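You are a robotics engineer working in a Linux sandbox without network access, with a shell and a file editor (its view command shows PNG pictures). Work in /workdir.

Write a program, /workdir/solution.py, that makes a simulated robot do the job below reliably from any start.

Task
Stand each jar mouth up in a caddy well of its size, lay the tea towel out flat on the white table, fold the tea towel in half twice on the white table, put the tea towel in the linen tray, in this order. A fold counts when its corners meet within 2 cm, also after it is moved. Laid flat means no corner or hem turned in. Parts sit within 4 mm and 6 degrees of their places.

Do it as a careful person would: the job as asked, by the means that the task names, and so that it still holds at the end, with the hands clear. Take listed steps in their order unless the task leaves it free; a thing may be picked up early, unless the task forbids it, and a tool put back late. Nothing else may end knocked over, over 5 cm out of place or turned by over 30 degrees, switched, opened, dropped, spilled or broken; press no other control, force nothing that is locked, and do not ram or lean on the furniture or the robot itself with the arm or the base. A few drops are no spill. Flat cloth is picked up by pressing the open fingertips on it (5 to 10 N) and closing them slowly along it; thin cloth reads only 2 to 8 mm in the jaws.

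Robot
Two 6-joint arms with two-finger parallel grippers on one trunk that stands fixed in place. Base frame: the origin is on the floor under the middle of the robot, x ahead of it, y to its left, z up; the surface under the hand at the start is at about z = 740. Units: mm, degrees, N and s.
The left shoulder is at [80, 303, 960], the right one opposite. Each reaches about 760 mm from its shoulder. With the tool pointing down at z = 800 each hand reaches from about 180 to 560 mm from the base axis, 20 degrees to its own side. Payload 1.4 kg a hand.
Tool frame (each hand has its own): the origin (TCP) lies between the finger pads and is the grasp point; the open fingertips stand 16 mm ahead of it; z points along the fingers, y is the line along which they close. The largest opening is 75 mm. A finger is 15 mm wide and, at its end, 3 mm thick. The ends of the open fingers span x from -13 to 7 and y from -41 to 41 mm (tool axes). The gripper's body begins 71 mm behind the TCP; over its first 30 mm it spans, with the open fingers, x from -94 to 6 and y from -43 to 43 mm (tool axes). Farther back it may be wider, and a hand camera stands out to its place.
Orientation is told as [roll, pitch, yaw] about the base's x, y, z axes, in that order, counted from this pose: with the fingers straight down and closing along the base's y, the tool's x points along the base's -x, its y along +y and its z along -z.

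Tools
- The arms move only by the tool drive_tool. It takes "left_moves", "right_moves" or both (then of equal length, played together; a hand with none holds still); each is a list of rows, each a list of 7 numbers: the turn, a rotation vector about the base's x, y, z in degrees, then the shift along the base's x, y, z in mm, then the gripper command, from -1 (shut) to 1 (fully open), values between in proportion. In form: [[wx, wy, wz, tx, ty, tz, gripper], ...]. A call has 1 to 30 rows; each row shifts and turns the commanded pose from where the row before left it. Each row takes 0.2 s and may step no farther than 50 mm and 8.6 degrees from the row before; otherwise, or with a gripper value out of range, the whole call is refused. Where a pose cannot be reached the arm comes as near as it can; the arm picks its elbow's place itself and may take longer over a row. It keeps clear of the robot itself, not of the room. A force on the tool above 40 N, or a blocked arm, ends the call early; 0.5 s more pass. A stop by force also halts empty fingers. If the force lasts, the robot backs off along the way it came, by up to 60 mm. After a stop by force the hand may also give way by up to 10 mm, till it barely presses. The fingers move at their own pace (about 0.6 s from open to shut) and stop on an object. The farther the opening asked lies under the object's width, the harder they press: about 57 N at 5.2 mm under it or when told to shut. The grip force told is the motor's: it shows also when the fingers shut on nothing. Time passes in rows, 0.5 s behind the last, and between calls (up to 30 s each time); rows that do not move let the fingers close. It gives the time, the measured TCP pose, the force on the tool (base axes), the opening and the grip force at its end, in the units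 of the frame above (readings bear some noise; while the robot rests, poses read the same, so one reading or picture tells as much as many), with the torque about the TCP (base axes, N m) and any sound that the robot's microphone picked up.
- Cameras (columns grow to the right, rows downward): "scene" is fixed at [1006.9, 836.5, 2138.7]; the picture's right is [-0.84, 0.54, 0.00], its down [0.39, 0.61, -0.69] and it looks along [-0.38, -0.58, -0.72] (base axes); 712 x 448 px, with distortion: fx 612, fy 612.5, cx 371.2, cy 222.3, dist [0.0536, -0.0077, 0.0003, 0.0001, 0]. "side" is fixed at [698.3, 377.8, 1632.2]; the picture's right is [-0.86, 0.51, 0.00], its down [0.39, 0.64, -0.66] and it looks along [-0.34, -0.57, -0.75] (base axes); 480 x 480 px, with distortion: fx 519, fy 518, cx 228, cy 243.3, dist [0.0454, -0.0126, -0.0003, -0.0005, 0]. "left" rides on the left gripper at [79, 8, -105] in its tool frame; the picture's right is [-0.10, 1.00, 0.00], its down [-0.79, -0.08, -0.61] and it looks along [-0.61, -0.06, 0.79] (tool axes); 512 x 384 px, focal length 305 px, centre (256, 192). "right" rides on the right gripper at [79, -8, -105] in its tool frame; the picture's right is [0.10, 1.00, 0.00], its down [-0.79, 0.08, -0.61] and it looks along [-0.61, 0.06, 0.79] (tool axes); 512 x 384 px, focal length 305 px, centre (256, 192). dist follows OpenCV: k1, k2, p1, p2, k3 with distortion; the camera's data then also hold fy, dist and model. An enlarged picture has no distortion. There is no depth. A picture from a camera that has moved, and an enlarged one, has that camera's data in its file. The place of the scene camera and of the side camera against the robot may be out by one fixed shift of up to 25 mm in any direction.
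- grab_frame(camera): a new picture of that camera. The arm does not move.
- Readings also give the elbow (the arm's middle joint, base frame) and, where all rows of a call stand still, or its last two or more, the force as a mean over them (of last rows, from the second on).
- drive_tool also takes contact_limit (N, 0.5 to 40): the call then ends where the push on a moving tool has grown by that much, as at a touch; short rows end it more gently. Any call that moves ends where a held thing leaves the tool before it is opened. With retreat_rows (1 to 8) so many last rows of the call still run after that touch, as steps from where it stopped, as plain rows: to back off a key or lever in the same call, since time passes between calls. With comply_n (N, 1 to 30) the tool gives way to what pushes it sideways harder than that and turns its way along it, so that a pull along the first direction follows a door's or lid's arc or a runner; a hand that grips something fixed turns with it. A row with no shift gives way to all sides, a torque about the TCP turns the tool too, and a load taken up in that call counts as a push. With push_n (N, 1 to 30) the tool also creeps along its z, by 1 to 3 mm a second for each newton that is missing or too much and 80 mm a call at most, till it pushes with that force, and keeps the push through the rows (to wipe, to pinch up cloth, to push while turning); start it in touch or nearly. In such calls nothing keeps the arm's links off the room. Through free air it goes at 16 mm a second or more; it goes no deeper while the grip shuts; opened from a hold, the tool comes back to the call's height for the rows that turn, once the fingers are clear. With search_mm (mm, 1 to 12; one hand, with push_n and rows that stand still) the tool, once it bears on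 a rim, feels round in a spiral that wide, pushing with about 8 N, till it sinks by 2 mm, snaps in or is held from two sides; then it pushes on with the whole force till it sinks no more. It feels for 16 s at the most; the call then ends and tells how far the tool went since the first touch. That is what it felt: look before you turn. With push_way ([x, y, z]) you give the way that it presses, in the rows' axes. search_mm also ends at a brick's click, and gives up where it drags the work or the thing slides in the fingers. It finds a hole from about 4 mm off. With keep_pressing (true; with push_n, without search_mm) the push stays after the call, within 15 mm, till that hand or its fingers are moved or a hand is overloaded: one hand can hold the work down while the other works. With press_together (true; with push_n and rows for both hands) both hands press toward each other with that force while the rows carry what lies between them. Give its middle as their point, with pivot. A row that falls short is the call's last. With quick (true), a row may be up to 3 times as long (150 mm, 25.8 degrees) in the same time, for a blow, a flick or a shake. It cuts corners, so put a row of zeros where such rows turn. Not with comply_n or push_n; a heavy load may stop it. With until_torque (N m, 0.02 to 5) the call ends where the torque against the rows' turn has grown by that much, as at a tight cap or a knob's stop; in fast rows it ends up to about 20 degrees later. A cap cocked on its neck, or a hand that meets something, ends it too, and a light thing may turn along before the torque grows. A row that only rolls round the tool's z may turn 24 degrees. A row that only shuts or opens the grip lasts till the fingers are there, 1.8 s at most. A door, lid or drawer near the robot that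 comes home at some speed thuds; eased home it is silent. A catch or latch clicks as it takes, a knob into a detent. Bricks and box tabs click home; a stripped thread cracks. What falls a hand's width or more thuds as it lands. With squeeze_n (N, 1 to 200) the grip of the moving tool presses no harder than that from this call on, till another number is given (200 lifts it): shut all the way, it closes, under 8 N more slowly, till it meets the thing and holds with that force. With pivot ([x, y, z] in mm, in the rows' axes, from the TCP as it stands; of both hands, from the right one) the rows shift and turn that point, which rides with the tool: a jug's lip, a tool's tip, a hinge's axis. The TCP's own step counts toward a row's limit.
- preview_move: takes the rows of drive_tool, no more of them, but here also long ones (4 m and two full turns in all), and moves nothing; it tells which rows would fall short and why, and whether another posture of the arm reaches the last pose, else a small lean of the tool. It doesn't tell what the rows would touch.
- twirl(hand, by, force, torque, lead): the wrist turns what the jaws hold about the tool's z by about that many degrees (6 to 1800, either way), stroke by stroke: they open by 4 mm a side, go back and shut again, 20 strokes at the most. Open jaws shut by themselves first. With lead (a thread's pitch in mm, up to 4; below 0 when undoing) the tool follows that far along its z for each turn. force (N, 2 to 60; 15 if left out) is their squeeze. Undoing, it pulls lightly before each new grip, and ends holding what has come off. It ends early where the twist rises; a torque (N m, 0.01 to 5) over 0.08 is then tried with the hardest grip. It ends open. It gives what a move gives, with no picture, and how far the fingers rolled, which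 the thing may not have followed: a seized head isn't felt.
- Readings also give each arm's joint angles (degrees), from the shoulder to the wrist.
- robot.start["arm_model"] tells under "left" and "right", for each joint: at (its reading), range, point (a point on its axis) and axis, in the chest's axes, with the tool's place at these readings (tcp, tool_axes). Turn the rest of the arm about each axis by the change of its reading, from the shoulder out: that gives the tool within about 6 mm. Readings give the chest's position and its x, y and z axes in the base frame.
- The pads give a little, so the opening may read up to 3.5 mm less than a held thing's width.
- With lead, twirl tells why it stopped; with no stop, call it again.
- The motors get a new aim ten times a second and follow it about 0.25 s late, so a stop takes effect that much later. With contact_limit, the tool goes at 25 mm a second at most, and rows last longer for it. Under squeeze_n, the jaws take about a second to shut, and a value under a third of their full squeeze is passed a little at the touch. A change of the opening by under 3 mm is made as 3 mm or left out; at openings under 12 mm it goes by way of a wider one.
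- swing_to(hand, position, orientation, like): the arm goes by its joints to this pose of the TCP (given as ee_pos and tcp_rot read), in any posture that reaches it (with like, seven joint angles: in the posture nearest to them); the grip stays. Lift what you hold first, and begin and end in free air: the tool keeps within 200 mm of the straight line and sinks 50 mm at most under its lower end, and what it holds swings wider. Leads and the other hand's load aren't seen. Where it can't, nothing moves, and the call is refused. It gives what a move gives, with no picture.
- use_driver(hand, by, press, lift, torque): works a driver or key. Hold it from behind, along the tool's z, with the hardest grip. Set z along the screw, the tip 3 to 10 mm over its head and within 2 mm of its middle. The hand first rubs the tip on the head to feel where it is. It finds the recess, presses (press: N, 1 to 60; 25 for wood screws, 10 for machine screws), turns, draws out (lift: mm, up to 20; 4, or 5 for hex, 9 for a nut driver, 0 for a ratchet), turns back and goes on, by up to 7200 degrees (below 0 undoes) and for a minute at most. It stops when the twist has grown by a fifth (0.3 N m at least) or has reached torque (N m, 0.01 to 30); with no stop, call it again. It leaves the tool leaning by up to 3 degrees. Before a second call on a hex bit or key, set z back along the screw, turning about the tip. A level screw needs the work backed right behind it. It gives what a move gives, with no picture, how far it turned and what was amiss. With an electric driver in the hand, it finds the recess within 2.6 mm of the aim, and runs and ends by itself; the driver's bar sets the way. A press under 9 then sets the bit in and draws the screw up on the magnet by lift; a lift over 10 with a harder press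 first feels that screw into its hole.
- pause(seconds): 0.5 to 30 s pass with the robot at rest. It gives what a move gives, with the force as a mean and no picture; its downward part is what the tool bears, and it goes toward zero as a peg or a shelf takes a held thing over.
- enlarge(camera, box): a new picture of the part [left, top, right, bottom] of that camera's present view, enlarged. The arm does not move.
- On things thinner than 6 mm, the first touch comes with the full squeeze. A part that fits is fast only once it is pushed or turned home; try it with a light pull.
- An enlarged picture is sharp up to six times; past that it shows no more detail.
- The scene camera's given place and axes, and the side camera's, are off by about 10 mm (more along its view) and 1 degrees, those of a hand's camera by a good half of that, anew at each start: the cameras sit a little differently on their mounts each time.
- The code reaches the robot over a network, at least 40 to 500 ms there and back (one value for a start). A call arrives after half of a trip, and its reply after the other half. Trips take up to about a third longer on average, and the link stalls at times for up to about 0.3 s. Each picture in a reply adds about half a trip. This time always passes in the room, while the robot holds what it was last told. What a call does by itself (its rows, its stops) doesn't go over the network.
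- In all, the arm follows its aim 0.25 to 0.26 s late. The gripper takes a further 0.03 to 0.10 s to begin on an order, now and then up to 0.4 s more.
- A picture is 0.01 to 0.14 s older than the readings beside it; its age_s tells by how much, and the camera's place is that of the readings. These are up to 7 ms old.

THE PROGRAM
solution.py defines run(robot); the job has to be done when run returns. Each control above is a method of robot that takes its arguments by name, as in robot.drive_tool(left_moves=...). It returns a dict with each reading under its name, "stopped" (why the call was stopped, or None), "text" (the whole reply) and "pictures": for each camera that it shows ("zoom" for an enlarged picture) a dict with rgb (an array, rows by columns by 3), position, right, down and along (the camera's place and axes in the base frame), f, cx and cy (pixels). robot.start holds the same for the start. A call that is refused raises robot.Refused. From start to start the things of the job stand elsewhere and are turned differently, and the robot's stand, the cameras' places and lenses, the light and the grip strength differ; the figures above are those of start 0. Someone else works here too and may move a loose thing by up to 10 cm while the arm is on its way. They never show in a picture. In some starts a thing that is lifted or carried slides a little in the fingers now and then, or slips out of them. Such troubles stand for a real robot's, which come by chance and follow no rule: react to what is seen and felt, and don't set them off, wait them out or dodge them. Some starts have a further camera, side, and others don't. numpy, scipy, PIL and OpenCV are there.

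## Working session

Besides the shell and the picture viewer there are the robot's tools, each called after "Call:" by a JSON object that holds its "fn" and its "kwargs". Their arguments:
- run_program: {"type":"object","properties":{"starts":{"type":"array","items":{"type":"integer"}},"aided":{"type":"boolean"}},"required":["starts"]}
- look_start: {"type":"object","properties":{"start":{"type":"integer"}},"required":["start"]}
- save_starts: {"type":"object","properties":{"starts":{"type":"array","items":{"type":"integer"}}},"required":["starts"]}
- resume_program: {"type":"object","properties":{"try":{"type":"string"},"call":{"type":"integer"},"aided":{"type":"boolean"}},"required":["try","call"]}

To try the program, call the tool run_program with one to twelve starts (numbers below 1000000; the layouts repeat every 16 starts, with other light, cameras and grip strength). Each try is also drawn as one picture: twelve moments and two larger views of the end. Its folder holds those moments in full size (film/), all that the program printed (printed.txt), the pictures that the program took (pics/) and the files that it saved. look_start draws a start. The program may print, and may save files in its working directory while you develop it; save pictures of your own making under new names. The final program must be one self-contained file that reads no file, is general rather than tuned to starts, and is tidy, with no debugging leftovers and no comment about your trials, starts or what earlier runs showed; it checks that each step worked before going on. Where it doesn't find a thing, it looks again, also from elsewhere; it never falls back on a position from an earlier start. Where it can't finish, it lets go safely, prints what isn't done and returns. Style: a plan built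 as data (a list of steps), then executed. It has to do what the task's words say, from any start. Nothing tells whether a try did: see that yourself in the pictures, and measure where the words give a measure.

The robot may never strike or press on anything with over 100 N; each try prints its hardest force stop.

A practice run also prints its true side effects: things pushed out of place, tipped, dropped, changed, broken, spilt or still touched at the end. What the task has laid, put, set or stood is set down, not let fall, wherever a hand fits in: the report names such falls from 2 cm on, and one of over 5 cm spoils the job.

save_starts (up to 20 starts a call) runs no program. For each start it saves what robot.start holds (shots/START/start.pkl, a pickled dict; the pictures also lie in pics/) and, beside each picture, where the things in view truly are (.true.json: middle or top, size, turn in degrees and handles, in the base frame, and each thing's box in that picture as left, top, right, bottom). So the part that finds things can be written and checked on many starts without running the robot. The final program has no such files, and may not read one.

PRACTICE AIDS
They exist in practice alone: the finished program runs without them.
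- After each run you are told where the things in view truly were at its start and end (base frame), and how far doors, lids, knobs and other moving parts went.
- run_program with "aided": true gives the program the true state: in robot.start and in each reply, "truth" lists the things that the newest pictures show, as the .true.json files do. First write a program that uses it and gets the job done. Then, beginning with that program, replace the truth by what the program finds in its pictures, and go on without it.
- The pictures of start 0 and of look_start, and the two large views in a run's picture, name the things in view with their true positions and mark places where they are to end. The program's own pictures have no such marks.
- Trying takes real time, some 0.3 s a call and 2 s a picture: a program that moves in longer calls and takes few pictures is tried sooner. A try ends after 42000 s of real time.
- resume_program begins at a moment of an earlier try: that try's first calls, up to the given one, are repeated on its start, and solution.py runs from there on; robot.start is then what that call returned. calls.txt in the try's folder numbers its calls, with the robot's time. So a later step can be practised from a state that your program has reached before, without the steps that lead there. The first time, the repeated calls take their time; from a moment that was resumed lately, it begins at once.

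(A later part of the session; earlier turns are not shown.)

```bash
cd /workdir; cat src/72_towel_haul.py
```

```text
# ------------------------------------------------------------------------------- hauling the towel

HOVER, NEAR, LOOSE_HOLD = 70.0, 20.0, 20.0
HAND_ANGLES = [np.arange(-75, 76, 15) * DEG, np.arange(-70, 91, 10) * DEG, np.arange(-60, 61, 15) * DEG]
SUBSTEPS, TOP = 6, 4


@dataclass
class Pinch:
    """How the fingers take up cloth and put it down.

    They come down this far open, with their middle `lead` outward of the point at which they meet,
    which lies `depth` inside the cloth. They press with `force`, the outer finger lower by the angle
    `cant`, and stay open by `bulk` at least when they have caught enough. `strictness` tells how much
    the direction in which they close matters, `firmness` how much their slant does and `within` how
    much the place does. They draw the cloth over the table by `drag` and let go at the height `drop`,
    opening as far as at first or to `parting`.
    """
    opening: float
    lead: float
    strictness: float
    within: float
    drop: float
    depth: float = 35.0
    drag: float = 70.0
    force: float = 4.0
    bulk: float = 1.4
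    cant: float = 0.0
    firmness: float = 1.0
    parting: float | None = None


CORNER_PINCH = Pinch(opening=54, lead=27, strictness=3, within=6, drop=28, cant=2.5 * DEG)
TOP_LAYER_PINCH = Pinch(opening=42, lead=0, strictness=3, within=4, drop=25)
MIDDLE_PINCH = Pinch(opening=48, lead=0, strictness=6, within=2.5, drop=13, drag=120, force=7)
DOUBLE_EDGE_PINCH = Pinch(opening=64, lead=32, strictness=6, within=3, drop=20, force=6, bulk=1, cant=3.2 * DEG, firmness=5)
CREASE_PINCH = Pinch(opening=72, lead=0, strictness=12, within=2.5, drop=10, drag=140, force=8, cant=-3 * DEG)
HOOK = Pinch(opening=46, lead=0, strictness=12, within=1.5, drop=14, cant=58 * DEG, firmness=15, parting=14)
RESTING_TOUCH = Pinch(opening=14, lead=0, strictness=0.1, within=15, drop=0, force=2)
WIDE_TOUCH = Pinch(opening=70, lead=0, strictness=30, within=8, drop=0, force=5, firmness=30)
NUDGE = Pinch(opening=44, lead=0, strictness=40, within=2.5, drop=0, force=12, firmness=30, parting=20)
SCOOP = Pinch(opening=40, lead=0, strictness=12, within=5, drop=16, depth=26, force=2, cant=58 * DEG, firmness=15, parting=22)


@dataclass
class Pull:
    """What one hand does with the towel.

    The fingers meet at the first point of the track, let go at its last point and then move on by
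    `sweep`. `outward` is the heading of the line of the fingers that is wanted at each point, and
    `flips` are the ways round that the hand may be. By `mark` its camera checks the first point.
    """
    arm: Arm
    kind: Pinch
    track: np.ndarray
    outward: np.ndarray
    sweep: np.ndarray
    mark: Patch | None = None
    flips: tuple = (0.0, np.pi)
    tilt: np.ndarray | float = 0.0
    roll: np.ndarray | float = 0.0

    def attitude(self, outward, tilt, roll, flip, twist, lean, cant):
        wanted = turn_about(2, outward + np.pi / 2 + twist) @ turn_about(0, self.kind.cant + tilt) @ turn_about(2, flip + roll)
        return wanted @ turn_about(0, cant) @ attitude(0, lean)


def cheapest_sequence(costs, axes, weight):
    """The cheapest way through one grid of costs after the other; steps cost their square.

    It never moves along the first axis. Returns the cost and the values of the axes on the way.
    """
    totals = [costs[0]]
    for cost in costs[1:]:
        total = totals[-1]
        for index, axis in enumerate(axes[1:], 1):
            steps = weight * (axis[:, None] - axis) ** 2
            total = np.moveaxis((np.moveaxis(total, index, -1)[..., None] + steps).min(axis=-2), -1, index)
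        totals.append(total + cost)
    grid = np.stack(np.meshgrid(*axes, indexing="ij"), axis=-1).reshape(-1, len(axes))
    way = [grid[totals[-1].argmin()]]
    for total in totals[-2::-1]:
        steps = np.where(grid[:, 0] == way[0][0], weight * norm(grid - way[0]) ** 2, np.inf)
        way.insert(0, grid[(total.ravel() + steps).argmin()])
    return totals[-1].min(), np.array(way)


class Haul:
    """One or two hands pinch the towel, take it along their tracks and let go of it.

    A hand's path has a station every SUBSTEPS: over the first point of its track, at each point,
    at the end of the sweep and over that.
    """

    def __init__(self, station, *pulls):
        self.station, self.rig, self.room = station, station.rig, station.room
        self.pulls, self.arms = {pull.arm: pull for pull in pulls}, [pull.arm for pull in pulls]
        self.paths, costs = {}, {}
        for pull in pulls * len(pulls):
            costs[pull.arm], self.paths[pull.arm] = self.steer(pull)
            self.cost = sum(costs.values())
            if self.cost > 1e3 or len(self.paths) == len(pulls) and self.mutual_gap > 20:
                return
        self.cost += 1e3 * (self.mutual_gap < 8)

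    def gap(self, arm, joints, other, index):
        return gap_between(arm, joints, other, self.paths[other][index], [self.pulls[a].kind.opening for a in (arm, other)])

    @property
    def mutual_gap(self):
        arm, other = self.arms[0], self.arms[-1]
        return np.inf if arm is other else self.gap(arm, self.paths[arm], other, slice(None)).min()

    def steer(self, pull):
        """The cost and the joint path of the best attitudes of a hand along its track."""
        arm, other, kind = pull.arm, self.rig.other(pull.arm), pull.kind
        spot, beyond = pull.track[0] + kind.lead * heading(pull.outward[0]), pull.track[-1] + pull.sweep
        tips = np.vstack([spot + HOVER * UP, spot, pull.track[1:], beyond, beyond + HOVER * UP])
        wanted = np.pad(np.column_stack(np.broadcast_arrays(pull.outward, pull.tilt, pull.roll)), ((1, 2), (0, 0)), mode="edge")
        axes, costs = [np.array(pull.flips), *HAND_ANGLES], []
        flip, twist, lean, cant = np.meshgrid(*axes, indexing="ij")
        for index, tip in enumerate(tips):
            joints = arm.reach_tip(tip, pull.attitude(*wanted[index], flip, twist, lean, cant))
            margin = 6 + 2 * arm.slack(joints) / DEG
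            usable = (margin > 6) & ((index != 1) | (cant == 0))
            for opening in np.linspace(kind.opening, 0, 4 if index == 1 else 1):
                margin[usable] = np.minimum(margin[usable], self.room.clearance(arm, joints[usable], opening) - 4)
            usable &= margin > 0
            if not usable.any():
                return np.inf, None
            if other in self.paths:
                gaps = self.gap(arm, joints[usable], other, index * SUBSTEPS)
                margin[usable] = np.minimum(margin[usable], np.maximum(gaps - 14, (gaps - 14) / 6))
            posture = kind.strictness * twist ** 2 + kind.firmness * (cant ** 2 + 0.3 * lean ** 2)
            posture *= 3 if index in (1, len(tips) - 3) else 0.3
            costs.append(np.where(usable, 3 * np.exp(-np.maximum(margin, -20) / 7) + posture, 1e4))
        cost, angles = cheapest_sequence(costs, axes, 2.0)
        stations = np.arange(len(tips)) * SUBSTEPS
        steps = resample(np.column_stack([tips, wanted, angles]), stations, np.arange(stations[-1] + 1))
        path = arm.reach_tip(steps[:, :3], pull.attitude(*steps[:, 3:].T))
        is_sound = (arm.slack(path).min() > -2.5 * DEG and abs(np.diff(path, axis=0)).max() < 20 * DEG
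                    and self.room.clearance(arm, path, kind.opening).min() > 2)
        return cost + 1e3 * (not is_sound), path

    def posture(self, arm, station, shift=0.0):
        """An arm's posture at a station of its path, with the hand shifted."""
        return arm.shift_tip(self.paths[arm][station * SUBSTEPS - (station < 0)], shift)

    @property
    def turn(self):
        """The angle by which the haul turns the towel."""
        one, *others = self.pulls.values()
        headings = bearing(one.track - others[0].track) if others else one.outward
        return headings[-1] - headings[0]

    @property
    def lay(self):
        """The way in which the haul lays the towel down."""
        track = self.pulls[self.arms[-1]].track
        return unit(at_height(track[-1] - track[-3], 0.0))

    def hover(self, arms):
        for arm in arms:
            arm.opening = self.pulls[arm].kind.opening
            self.station.travel(arm, self.paths[arm][0], rest=2)

    def sight(self, arm):
        """How far the cloth lies beside where a hand expects it, as far as its camera can tell."""
        mark = self.pulls[arm].mark
        if not mark:
            return np.zeros(3)
        view = self.station.look(self.station.cameras[arm.name])
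        findings = [replace(mark, corner=mark.corner + rise * UP).locate(view) for rise in range(-9, 10, 3)]
        match, shift = max(findings, key=lambda finding: finding[0])
        return shift * (match > 0.6)

    def shift(self, arm, shift, first=0):
        self.paths[arm][first:] = arm.shift_tip(self.paths[arm][first:], shift)

    def approach(self, towel):
        station = self.station
        station.park(*[arm for arm in station.arms if arm not in self.arms] or self.arms[1:])
        self.hover(self.arms)
        if any(map(towel.has_moved, station.watch(surroundings(towel.outline, 60)))):
            raise Trouble("the tea towel has been moved")
        for arm in self.arms:
            self.shift(arm, self.sight(arm))

    def press(self, arms, force):
        """Presses open fingertips on their spots; those that come down beside them try again."""
        shifts = {arm: np.zeros(3) for arm in arms}
        for attempt in range(4):
            self.rig.follow({arm: straight(arm, arm.joints, self.posture(arm, 1, shift + NEAR * UP))
                             for arm, shift in shifts.items()}, speed=0.4, rest=0)
            self.rig.follow({arm: [self.posture(arm, 1, shift - 3 * UP)] for arm, shift in shifts.items()},
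                            speed=0.15, press=force, rest=2)
            misses = {arm: at_height(arm.tip - arm.tip_at(self.posture(arm, 1)), 0.0) for arm in shifts}
            shifts = {arm: shifts[arm] - 0.8 * miss for arm, miss in misses.items()
                      if norm(miss) > self.pulls[arm].kind.within + attempt}
            if not shifts:
                return

    def shut(self, aims, opening=0.0):
        """Closes jaws at some aims, going on when the gathering cloth is taken for a slip."""
        for _ in range(3):
            with suppress(Slip):
                self.rig.send({arm: [aim] * 2 for arm, aim in aims.items()}, [opening] * 2)
                return

    def clamp(self, arm, posture, share):
        """Shuts a hand that lies on its side, lowering it by a share of its opening towards the lower finger."""
        across = arm.pose[1][:, 1]
        with suppress(Slip):
            self.rig.follow({arm: [arm.shift_tip(posture, -share * arm.opening * np.sign(across[2]) * across)]}, speed=0.15, opening=4.0)
        self.shut({arm: arm.aim})

    def lift(self, arms, height):
        with suppress(Slip):
            self.rig.follow({arm: [arm.shift_tip(arm.joints, height * UP)] for arm in arms}, rest=2)

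    def gather(self, arms, kind):
        """Closes pressed fingers slowly along the cloth, keeping up the push."""
        aims = {}
        for arm in arms:
            tool = arm.pose[1]
            line = at_height(tool[:, 1], 0.0) * (tool[:, 1] @ heading(self.pulls[arm].outward[0]))
            canted = arm.reach_tip(arm.tip, tilted(0.6 * kind.cant * line) @ tool)
            aims[arm] = arm.aim + np.outer(np.linspace(0.3, 1, 5), arm.shift_tip(canted, -kind.lead * line) - arm.joints)
        with suppress(Slip):
            self.rig.send(aims, np.linspace(kind.opening, LOOSE_HOLD, 5))
        for opening in (LOOSE_HOLD, 0.0):
            self.shut({arm: aim[-1] for arm, aim in aims.items()}, opening)

    def pinch(self, arms):
        """Takes up the cloth, trying again and harder where the fingers catch too little."""
        kind = self.pulls[arms[0]].kind
        for attempt in range(4):
            self.press(arms, kind.force + 1.5 * attempt)
            self.gather(arms, kind)
            self.lift(arms, 10)
            arms = [arm for arm in arms if arm.width < kind.bulk]
            if not arms:
                return
            self.rig.follow({arm: [self.posture(arm, 1, NEAR * UP)] for arm in arms}, speed=0.3)
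            self.rig.set_jaws(dict.fromkeys(arms, kind.opening))
        raise Trouble("the fingers do not catch the towel")

    def advance(self, first, last, speed=0.6):
        """Follows a part of the paths; cloth that slips from one hand in the air is still laid down by the other."""
        parts = {arm: path[first:last + 1] for arm, path in self.paths.items()}
        try:
            self.rig.follow(parts, speed, rest=2)
        except Slip:
            reached = first + sum(norm(part - arm.joints) for arm, part in parts.items()).argmin()
            if reached < 2.5 * SUBSTEPS:
                raise
            self.advance(reached, last, speed)

    def span(self, index):
        return norm(np.subtract(*(arm.tip_at(path[index]) for arm, path in self.paths.items())))

    def stretch(self, first, last):
        """Parts the hands along their paths till the cloth holds them back, and keeps them that far apart."""
        one, two = self.arms
        steps = int(np.clip(np.ceil((self.span(last) - self.span(first)) / 25), 1, last - first))
        for index in np.linspace(first, last, steps + 1)[1:].round().astype(int):
            self.advance(index, index, speed=0.3)
            if self.span(index) - norm(one.tip - two.tip) > 22:
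                break
        inward = unit(two.tip - one.tip) * max(self.span(last) - norm(one.tip - two.tip), 0) / 2
        self.shift(one, inward, last)
        self.shift(two, -inward, last)

    def carry(self):
        first, top = 2 * SUBSTEPS, (TOP + 1) * SUBSTEPS
        if len(self.arms) == 2:
            self.advance(first, top)
            first = top + SUBSTEPS
            self.stretch(top, first)
        self.advance(first, -2 * SUBSTEPS - 1)
        self.rig.settle({arm: self.posture(arm, -2) for arm in self.arms}, within=6, tries=1)

    def release(self, arms):
        self.rig.set_jaws({arm: self.pulls[arm].kind.parting or self.pulls[arm].kind.opening for arm in arms})
        self.rig.follow({arm: self.paths[arm][-2 * SUBSTEPS:] for arm in arms}, speed=0.35)

    def rise(self):
        """Takes the fingertips straight up off the cloth."""
        with suppress(Slip):
            self.rig.follow({arm: arm.shift_tip(np.tile(arm.joints, (3, 1)), np.outer([15, 40, HOVER], UP))
                             for arm in self.arms}, speed=0.4)

    def run(self, towel):
        self.approach(towel)
        self.pinch(self.arms)
        self.carry()
        self.release(self.arms)


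class Spreading(Haul):
    """How far the hands can part shows only in the air, so the lay is planned anew there."""

    def refitted(self, pull, last):
        """A pull along the hand's present path, but lower if the hands are as far apart as on a long hem."""
        track, top, floor = pull.track.copy(), pull.track[TOP, 2], pull.track[-1, 2]
        track[TOP + 1:] = pull.arm.tip_at(self.paths[pull.arm][last:-2 * SUBSTEPS:SUBSTEPS])
        if self.span(last) + 2 * pull.kind.depth > (TOWEL_WIDTH + TOWEL_LENGTH) / 2:
            track[TOP + 1:, 2] -= (track[TOP + 1:, 2] - floor) * (top - TABLE_Z - TOWEL_WIDTH) / (top - floor)
        return replace(pull, track=track)

    def stretch(self, first, last):
        parted = {arm: path.copy() for arm, path in self.paths.items()}
        super().stretch(first, last)
        anew = Haul(self.station, *(self.refitted(pull, last) for pull in self.pulls.values()))
        if anew.cost < 1e3 and all(abs(path[last] - arm.joints).max() < 60 * DEG for arm, path in anew.paths.items()):
            self.paths = anew.paths
        elif self.mutual_gap < 8:
            self.paths = parted
            self.rig.set_jaws({self.arms[0]: CORNER_PINCH.opening})


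class Hooking(Haul):
    """The second hand lifts the open side of the towel, so that the first can put a finger under all layers,
    run it along the edge and shut on it there."""

    def run(self, towel):
        hook, helper = self.arms
        self.approach(towel)
        self.pinch([helper])
        for first, last, speed in ((2, 3, 0.4), (3, 6, 0.2)):
            self.advance(first * SUBSTEPS, last * SUBSTEPS, speed)
            self.rig.settle({hook: self.posture(hook, last)}, within=HOOK.within, tries=3)
        self.clamp(hook, self.posture(hook, 6), 0.3)
        self.rig.follow({helper: self.paths[helper][6 * SUBSTEPS:-2 * SUBSTEPS]}, speed=0.3)
        self.release([helper])
        if hook.width < HOOK.bulk:
            raise Trouble("the finger does not get under the towel")


class Doubling(Haul):
    """Lifts the halved towel by its middle line. A pinch at its open side would take the top layer alone,
    so the first hand hooks it there; the second then pinches the crease."""

    def __init__(self, station, hook, pinch, hooking):
        super().__init__(station, hook, pinch)
        self.hooking, self.cost = hooking, self.cost + hooking.cost

    def gather(self, arms, kind):
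        """The stiff crease is pushed up into an arch, and that is gripped clear of the table."""
        (arm,) = arms
        with suppress(Slip):
            self.rig.send({arm: [arm.aim] * 5}, np.linspace(kind.opening, kind.opening / 2, 5))
        raised = arm.shift_tip(arm.joints, 10 * UP)
        with suppress(Slip):
            self.rig.follow({arm: [(arm.joints + raised) / 2]})
            self.rig.settle({arm: raised}, within=3, tries=3)
        self.shut({arm: arm.aim})

    def run(self, towel):
        hook, helper = self.arms
        self.station.park(helper)
        self.hover([hook])
        self.hooking.shift(hook, self.sight(hook))
        self.hooking.run(towel)
        self.hover([helper])
        self.shift(helper, self.sight(helper))
        self.pinch([helper])
        self.carry()
        self.release([hook])
        self.release([helper])


class Towing(Haul):
    """The hand lies on its side, runs its lower finger over the table under the second crease and draws the towel by that.

    It goes on forward as it shuts, or the upper finger would rake the top layer towards the crease.
    """

    def run(self, towel):
        (arm,) = self.arms
        self.approach(towel)
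        self.press([arm], SCOOP.force)
        self.rig.follow({arm: self.paths[arm][SUBSTEPS:2 * SUBSTEPS + 1]}, speed=0.12, press=SCOOP.force, rest=2, sliding=True)
        self.clamp(arm, arm.shift_tip(arm.joints, -SCOOP.depth * heading(self.pulls[arm].outward[0])), 0.45)
        if arm.width < SCOOP.bulk:
            raise Trouble("the finger does not get under the towel")
        self.advance(3 * SUBSTEPS, -2 * SUBSTEPS - 1, speed=0.4)
        self.rig.settle({arm: self.posture(arm, -2)}, within=4, tries=2)
        self.release([arm])


class Slide(Haul):
    """Fingertips that rest on the towel move all its layers over the table together."""

    def run(self, towel):
        force = self.pulls[self.arms[0]].kind.force
        self.approach(towel)
        self.press(self.arms, force)
        self.rig.follow({arm: path[SUBSTEPS:-2 * SUBSTEPS] for arm, path in self.paths.items()},
                        speed=0.4, press=force, rest=2, sliding=True)
        self.rise()


class Nudge(Haul):
    """One finger pins the layers that stick out, while the other draws the uppermost one towards it."""

    def run(self, towel):
        (arm,) = self.arms
        self.approach(towel)
        self.press([arm], NUDGE.force)
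        with suppress(Slip):
            self.rig.send({arm: [arm.aim] * 4}, np.linspace(arm.opening, NUDGE.parting, 5)[1:])
        self.rise()


@dataclass
class Option:
    """A haul that is not worked out yet, with a rough cost."""
    cost: float
    pulls: list
    make: Callable = Haul

    def __lt__(self, other):
        return self.cost < other.cost


def best_haul(station, options, enough=5):
    """The best of the first few options that the arms can carry out."""
    found = []
    for option in sorted(options):
        haul = option.make(station, *option.pulls)
        if haul.cost < 1e3:
            found.append((option.cost + haul.cost, haul))
        if len(found) == enough:
            break
    return min(found, key=lambda pair: pair[0], default=(0, None))[1]
```

```bash
cd /workdir; cat src/70_towel_see.py; cat src/80_plan.py
```

```text
# -------------------------------------------------------------------------------- seeing the towel

TOWEL_LENGTH, TOWEL_WIDTH, CLOTH_Z = 388.0, 310.0, TABLE_Z + 2
TOWEL_AREA = TOWEL_LENGTH * TOWEL_WIDTH
OUTLINE_STEP = 4.0
CHECK, STRIPE, LAYER = 39.3, 8.6, 2.0


def blue_cells(grid, view, shown, z=CLOTH_Z):
    """Those of the cells shown that are clearly bluer than the white table, with the stripes between them."""
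    shade = np.log(grid.map(view, blur(view.rgb, 0.8), z) + 12)
    tint = shade[..., 2] - shade[..., 0]
    tint -= np.clip(np.percentile(np.append(tint[shown], 0), 25), -0.25, 0.08)
    level = np.clip(0.45 * np.median(np.append(tint[shown & (tint > 0.2)], 1)), 0.14, 0.22)
    blue = cv2.morphologyEx(np.uint8(shown & (tint > level)), cv2.MORPH_OPEN, disc(1))
    return cv2.morphologyEx(blue, cv2.MORPH_CLOSE, disc(7))


def shaded_cells(grid, eye, box, top):
    """The cells of the table that a box covers or hides from an eye."""
    corners = at_height(box.corners, top)
    shadow = eye + (corners - eye) * (eye[2] - TABLE_Z) / max(eye[2] - top, 20)
    hull = cv2.convexHull(grid.to_cells(np.vstack([corners, shadow])).astype(np.int32))
    return cv2.fillConvexPoly(np.zeros(grid.points.shape[:2], np.uint8), hull, 1) > 0


def thread_directions(colours):
    """The direction of the towel's check in each cell, as a complex number of four times its angle."""
    down, right = np.gradient(blur(np.log(colours[..., 0] + 20), 1.0))
    slope = right + 1j * down
    return slope ** 4 / (abs(slope) ** 3 + 1e-9)


def cloth_and_bare(room, grid, view):
    """The cells in which a view shows the towel, and those in which it shows that the towel is not."""
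    shown = grid.shown(view, CLOTH_Z) & ~shaded_cells(grid, view.position, room.caddy, SAFE_HEIGHT)
    blue = blue_cells(grid, view, shown & (room.table.outside(grid.points) < -5))
    return blue, cv2.erode(np.uint8(shown), disc(3)) & (1 - blue)


def cloth_points(room, view, middle):
    """Where a close view shows cloth round a point: what is blue, and what lies within the sharp edges near that."""
    grid, z = Grid(middle, 65, 0.5), middle[2]
    shown, colours = grid.shown(view, z) & (room.table.outside(grid.points) < -3), grid.map(view, np.float32(view.rgb), z)
    blue, shade = blue_cells(grid, view, shown, z), np.log(colours + 12)
    if not blue.any():
        raise Trouble("a corner of the tea towel is not in sight")
    plain = (cv2.erode(np.uint8(shown), disc(8)) > 0) & (abs(room.tray.outside(grid.points)) > 9)
    sharpness = np.hypot(*np.gradient(blur(shade, 1) - blur(shade, 3), axis=(0, 1))).max(axis=-1)
    edges = plain & (sharpness > max(5 * np.percentile(sharpness[shown], 25), 0.004))
    edged = cv2.morphologyEx(edges & cv2.dilate(blue, disc(30)) | blue, cv2.MORPH_CLOSE, disc(10))
    lit = colours[..., 2] > 0.75 * np.median(colours[blue > 0, 2])
    cloth = cv2.morphologyEx(cv2.erode(edged, disc(3)) & lit | blue, cv2.MORPH_OPEN, disc(3))
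    labels = cv2.connectedComponents(cv2.dilate(cloth, disc(2)))[1]
    return at_height(grid.points[(labels == np.bincount(labels[blue > 0]).argmax()) & (cloth > 0)], z)


def kept_apart(points, distance):
    """Those of some points that keep a distance from all that are taken before them."""
    taken = []
    for point in points:
        if all(norm(point - other) > distance for other in taken):
            taken.append(point)
    return taken


def side_lengths(corners):
    return norm(np.roll(corners, -1, axis=0) - corners)


def evenly_spaced(ring):
    ring = np.vstack([ring, ring[0]])
    way = np.concatenate([[0], np.cumsum(norm(np.diff(ring, axis=0)))])
    return resample(ring, way, np.arange(0, way[-1] + 1e-6, OUTLINE_STEP))


def with_pale_border(outline, views):
    """The outline of the blue, widened as far as the stripes that cross it go on."""
    def smooth(values, length):
        return gaussian_filter1d(values, length / OUTLINE_STEP, axis=0, mode="wrap")

    outline, offsets = smooth(outline, 3), np.arange(-5.0, 14)
    normals = left_of(unit(np.roll(outline, 3, axis=0) - np.roll(outline, -3, axis=0)))
    points = at_height(outline[:, None] + offsets[:, None] * normals[:, None], CLOTH_Z)
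    echo = np.zeros(points.shape[:2])
    for view in views:
        red = sample(np.where(view.unhidden(), np.log(view.rgb[..., 0] + np.float32(20)), np.nan), view.project(points))
        stripes = red - smooth(red, 10)
        echo += np.where(np.isfinite(stripes).all(axis=1, keepdims=True), stripes * stripes[:, :1], 0)
    echo = smooth(echo, 14)
    border = np.minimum.accumulate(echo > 0.3 * echo[:, :1], axis=1).sum(axis=1) + offsets[0] - 1
    return evenly_spaced(outline + median_filter(np.maximum(border, 0), 21, mode="wrap")[:, None] * normals)


@dataclass
class Hem:
    """A straight stretch of the outline; `flaw` tells by how much it is unlike a whole side of the towel."""
    start: np.ndarray
    end: np.ndarray
    alignment: float
    flaw: float


@dataclass
class Patch:
    """The uppermost cloth within `half` of a spot, which counts from a corner along its two hems.

    The check ends in a pale stripe at those hems that face the way `pale`, and in blue at the others.
    """
    corner: np.ndarray
    hems: np.ndarray
    pale: np.ndarray
    spot: tuple = (26, 26)
    half: int = 48

    def own(self, points):
        return (points - self.corner) @ np.linalg.pinv(self.hems)

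    def shifted(self, own):
        return replace(self, corner=self.corner + own @ self.hems)

    def check(self, own):
        """How blue the cloth is at places that count from the corner."""
        is_stripe = -own * np.sign(self.hems @ self.pale) % CHECK < STRIPE
        return blur(np.where(is_stripe, 0.3, 1).prod(axis=-1) * (own > 0).all(axis=-1), 1.2)

    def tint(self, view):
        """How blue a view shows the patch, and where it shows it."""
        pixels = view.project(self.corner + (square(np.arange(-self.half, self.half + 1)) + self.spot) @ self.hems)
        shade = np.log(sample(blur(view.rgb, 0.6), pixels, 0) + 12)
        return shade[..., 2] - shade[..., 0], sample(view.unhidden(), pixels, 0) > 0.9

    def locate(self, view, reach=15):
        """How well a view shows the check near there (1 at best), and by how much it lies off."""
        check = self.check(square(np.arange(-self.half - reach, self.half + reach + 1)) + self.spot)
        tint, shown = self.tint(view)
        if (shown * check[reach:-reach, reach:-reach]).sum() < 500:
            return 0.0, np.zeros(3)
        match = np.nan_to_num(cv2.matchTemplate(check, tint, cv2.TM_CCOEFF_NORMED, mask=np.float32(shown)), posinf=0)
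        return match.max(), (reach - np.array(np.unravel_index(match.argmax(), match.shape))[::-1]) @ self.hems

    def fitted(self, view, reach):
        """The patch turned, sheared and shifted onto the check that a view shows, and how well it then matches."""
        tint, shown = self.tint(view)
        down, right = np.gradient(blur(tint, 1.2))
        slopes = ((right + 1j * down) ** 2)[cv2.erode(np.uint8(shown), disc(4)) > 0]
        turns = np.array([np.angle(family[abs(np.angle(family)) < 55 * DEG].sum()) / 2 for family in (-slopes, slopes)])
        hems = heading(turns + [0, np.pi / 2])[:, :2] @ self.hems
        turned = replace(self, corner=self.corner + self.spot @ (self.hems - hems), hems=hems)
        match, shift = turned.locate(view, reach)
        return replace(turned, corner=turned.corner + shift), match


@dataclass
class Ledge:
    """Cloth that sticks out by `width` from under the second hem of the top layer, at `place` along that hem."""
    top: Patch
    width: float
    place: float


class Corner:
    """A corner of the towel's outline, seen from close by."""

    def __init__(self, room, view, patch):
        self.view, self.points = view, cloth_points(room, view, patch.corner + 15 * patch.hems.sum(axis=0))
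        own = patch.own(self.points)
        tips = own[(own @ heading(np.arange(25, 66, 10) * DEG)[:, :2].T).argmin(axis=0)]
        self.patch = replace(patch.shifted(tips.min(axis=0)), spot=(28, 28), half=26)
        self.notch = norm(self.patch.own(self.points)).min()

    def single_layer(self):
        """The corner of the cloth that lies here, and by how much the outline is unlike that of one lying flat."""
        fits = [replace(self.patch, pale=signs @ self.patch.hems).fitted(self.view, 8) for signs in square([-1, 1]).reshape(4, 2)]
        flaws = []
        for patch, match in fits:
            own = patch.own(self.points)
            flaws.append(max(norm(own).min(), -2 - own[own.max(axis=1) < 45].min(initial=0), 50 * (0.75 - match)))
        return fits[np.argmin(flaws)][0], min(flaws)

    def top_layer(self):
        """The corner of the uppermost layer."""
        inner, _ = replace(self.patch.shifted(np.array([14, 14])), spot=(44, 44)).fitted(self.view, 20)
        starts = [replace(inner.shifted(step), spot=self.patch.spot) for step in CHECK * square([-1, 0, 1]).reshape(9, 2)]
        fits = [start.fitted(self.view, 6) for start in starts if abs(self.patch.own(start.corner) - 20).max() < 28]
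        return max(fits, key=lambda fit: fit[1] - 0.006 * self.patch.own(fit[0].corner).sum())[0]

    def ledges(self):
        """The widest ledge near the corner beside each hem of the uppermost layer."""
        top, places = self.top_layer(), np.arange(0, 52, 4)
        for patch in (top, replace(top, hems=top.hems[::-1])):
            inward, along = patch.own(self.points).T
            widths = minimum_filter1d([-inward[abs(along - place) < 2].min(initial=0) for place in places], 5)[3:-2]
            best = (widths - 0.15 * places[3:-2]).argmax()
            yield Ledge(patch, widths[best], places[3 + best])


class Oblong:
    """The flat or folded towel, with its `ways`: that to the corner of its two pale hems and that to each crease.

    Its own x runs along its shorter sides, towards the last crease. The ways need only be roughly right.
    """

    def __init__(self, corners, ways):
        sides = np.roll(corners, -1, axis=0) - corners
        front = max((sides - np.roll(sides, 2, axis=0)) / 2, key=lambda side: unit(side) @ ways[-1] - norm(side) / 60)
        self.corners, self.middle, self.axes = corners, corners.mean(axis=0), turn_about(2, bearing(front))
        self.half = abs((corners - self.middle) @ self.axes).mean(axis=0)[:2]
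        self.ways = ways @ turn_about(2, (len(ways) > 1) * (bearing(ways[-1]) - bearing(front)))
        self.pale, self.creases = self.ways[0], self.ways[1:]

    def moved(self, middle, axes):
        turn = self.axes @ axes.T
        return Oblong(middle + (self.corners - self.middle) @ turn, self.ways @ turn)

    def loose_corners(self, floor):
        """Patches at the corners at which no crease ends."""
        return [Patch(at_height(corner, floor + LAYER * 2 ** len(self.creases)),
                      (self.axes * np.sign((self.middle - corner) @ self.axes)).T[:2], self.pale)
                for corner in self.corners if (self.creases @ (corner - self.middle) < 0).all()]


class Towel:
    """The towel's outline on the table, anticlockwise: where some view shows it and none shows bare table."""

    def __init__(self, room, views):
        self.room, self.views, self.grid = room, views, Grid(room.table.middle, 560, 2)
        grid = self.grid
        cloth, bare = np.max([cloth_and_bare(room, grid, view) for view in views], axis=0)
        blue = cv2.morphologyEx(cv2.morphologyEx(cloth & (1 - bare), cv2.MORPH_OPEN, disc(1)), cv2.MORPH_CLOSE, disc(7))
        contours, _ = cv2.findContours(blue, cv2.RETR_EXTERNAL, cv2.CHAIN_APPROX_NONE)
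        contour = max(contours, key=cv2.contourArea, default=np.zeros((1, 1, 2), np.int32))[::-1, 0]
        self.share_seen = cv2.dilate(bare, disc(5))[contour[:, 1], contour[:, 0]].mean()
        self.outline = with_pale_border(evenly_spaced(at_height(grid.to_room(contour), TABLE_Z)), views)
        self.area = cv2.contourArea(np.float32(self.outline[:, :2]))
        self.mask = cv2.fillPoly(0 * blue, [np.rint(grid.to_cells(self.outline)).astype(np.int32)], 1)
        self.points = at_height(grid.points[self.mask > 0], TABLE_Z)
        self.middle, self.footprint = self.points.mean(axis=0), grid.points[::7, ::7][self.mask[::7, ::7] > 0]

    def has_moved(self, view):
        """Whether a fixed camera shows bare table where it last showed cloth, or the other way round."""
        earlier = [old for old in self.views if old.camera is view.camera]
        if not earlier:
            return False
        (cloth, bare), (was_cloth, was_bare) = (cloth_and_bare(self.room, self.grid, each) for each in (view, earlier[-1]))
        changed = cloth & cv2.erode(was_bare, disc(3)) | bare & cv2.erode(was_cloth, disc(3))
        return (cv2.morphologyEx(changed, cv2.MORPH_OPEN, disc(1)) & cv2.dilate(self.mask, disc(40))).sum() > 300

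    @property
    def sides(self):
        """The lengths of the sides, in two pairs of a short and a long one."""
        return np.sort(side_lengths(self.corners).reshape(2, 2))

    @property
    def raggedness(self):
        """How far the outline strays from the four-sided figure that fits it."""
        sides = np.linspace(self.corners, np.roll(self.corners, -1, axis=0), 80).reshape(-1, 1, 3)
        distances = norm(sides - self.outline)
        return max(distances.min(axis=0).max(), distances.min(axis=1).max())

    def outward(self, point, reach):
        """The way out of the cloth that lies within reach of a point of the outline."""
        return unit(point - self.points[norm(self.points - point) < reach].mean(axis=0))

    def tips(self):
        """The points of the outline that stand out most, the farthest first."""
        return kept_apart(self.outline[np.argsort(-norm(self.outline - self.middle))], 110)

    def hems(self):
        """The straight stretches of the outline, with how well each runs along the check."""
        count, spans = len(self.outline), np.arange(int(1.4 * TOWEL_LENGTH / OUTLINE_STEP))
        ahead = self.outline[(np.arange(count)[:, None] + spans) % count] - self.outline[:, None]
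        bulge = np.tril(abs(left_of(unit(ahead)) @ np.swapaxes(ahead, 1, 2))).max(axis=2)
        merit = (norm(ahead) - 3 * bulge) * (bulge < 3 + 0.04 * norm(ahead))
        threads, hems = self.grid.merge(self.views, CLOTH_Z, thread_directions)[self.mask > 0], []
        while merit.max() > 110:
            first, span = np.unravel_index(merit.argmax(), merit.shape)
            start, along, length = self.outline[first], unit(ahead[first, span]), norm(ahead[first, span])
            offset = (np.arange(count)[:, None] - first) % count
            merit[(offset < span - 3) | (offset + spans > count + 3)] = 0
            x, y = (self.points - start) @ along, (self.points - start) @ left_of(along)
            band = threads[(x > 0) & (x < length) & (y > bulge[first, span] + 5) & (y < 70)]
            alignment = (band.sum() * np.exp(-4j * bearing(along))).real / (abs(band).sum() + 1e-9)
            overhang = np.ptp(np.append(x[y < 60], [0, length])) - length
            shortfall = min(abs(length + 8 - side) for side in (TOWEL_WIDTH, TOWEL_LENGTH))
            hems.append(Hem(start, start + length * along, alignment, overhang + shortfall))
        return hems

    @cached_property
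    def corners(self):
        """The corners, anticlockwise, of the four-sided figure that fits the outline."""
        corners = at_height(cv2.boxPoints(cv2.minAreaRect(np.float32(self.outline[:, :2]))), TABLE_Z)
        for _ in range(3):
            normals = left_of(unit(np.roll(corners, -1, axis=0) - corners))
            nearest = abs(self.outline @ normals.T - (corners * normals).sum(axis=1)).argmin(axis=1)
            if np.bincount(nearest, minlength=4).min() < 5:
                break
            lines = np.array([cv2.fitLine(np.float32(self.outline[nearest == side, :2]), cv2.DIST_HUBER, 0, 0.01, 0.01)
                              for side in range(4)])[..., 0]
            lines = np.cross(at_height(lines[:, 2:], 1.0), at_height(lines, 0.0))
            crossings = np.cross(np.roll(lines, 1, axis=0), lines)
            if abs(crossings[:, 2]).min() < 0.7:
                break
            corners = at_height(crossings / crossings[:, 2:], TABLE_Z)
        return corners


def see_towel(station, near=None):
    """Looks for the towel around some points, and all over the table if it is not wholly there."""
    room, views = station.room, []
    for attempt in range(4):
        points = table_points(room.table, 45)
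        if near is not None:
            points = points[norm(points[:, None, :2] - near[:, :2]).min(axis=1) < 70]
        views += station.overlook(station.arms, points)
        if attempt == 1:
            station.park(showing=points)
        if attempt < 2:
            views += station.watch(surroundings(points, 40))
        towel = Towel(room, views)
        near = towel.footprint if towel.area > 0.1 * TOWEL_AREA else None
        if near is not None and towel.share_seen > 0.98 - 0.15 * attempt:
            room.towel = near
            return towel
    raise Trouble("the tea towel is not in sight")


def see_corner(station, patch):
    """Looks at a corner of the towel with the nearer hand's camera."""
    middle = patch.corner + 25 * patch.hems.sum(axis=0)
    for arm in sorted(station.arms, key=lambda arm: norm(middle - arm.base)):
        station.park(station.rig.other(arm))
        for view in station.overlook([arm], surroundings(middle, 45), enlarged=True):
            if patch.tint(view)[1].mean() > 0.9:
                return Corner(station.room, view, patch)
    raise Trouble("a corner of the tea towel is not in sight")


@lru_cache(maxsize=1)
def single_corners(station, towel):
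    """The four corners of the open towel, each with its flaw; those that are plainly turned in are not looked at."""
    found, corners = [], at_height(towel.corners, CLOTH_Z)
    for index in np.argsort(corners[:, 1]):
        hems = unit(corners[[index - 3, index - 1]] - corners[index])
        patch = Patch(corners[index], hems, hems.sum(axis=0))
        found.append((patch, np.inf))
        if norm(towel.outline - patch.corner).min() < 22:
            with suppress(Trouble):
                found[-1] = see_corner(station, patch).single_layer()
    return found
# ---------------------------------------------------------------------------------------- the plan

@dataclass
class Step:
    """A part of the job. If it fails and has tries left, the work goes on `back` steps before it."""
    aim: str
    action: Callable
    tries: int = 1
    back: int = 0


def make_plan(station):
    towel = TowelWork(station)
    return [
        Step("find the things on the table", partial(survey, station), tries=3),
        Step("stand the jars in the caddy", partial(stand_jars, station)),
        Step("lay the tea towel out flat", towel.spread, tries=2),
        Step("fold the tea towel in half", towel.halve, tries=4, back=1),
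        Step("fold the tea towel in half again", towel.quarter, tries=3, back=2),
        Step("put the tea towel in the linen tray", towel.stow, tries=3, back=3),
        Step("take the hands clear", station.park, tries=2),
    ]


def run(robot):
    station = Station(robot)
    plan, done = make_plan(station), 0
    while done < len(plan):
        step = plan[done]
        try:
            step.action()
            done += 1
        except (Trouble, ValueError, IndexError, cv2.error) as trouble:
            step.tries -= 1
            with suppress(Trouble):
                station.let_go()
                station.park()
            if not step.tries:
                print(f"Not done: {'; '.join(step.aim for step in plan[done:-1] or plan[-1:])} ({trouble}).")
                return
            done -= step.back
```

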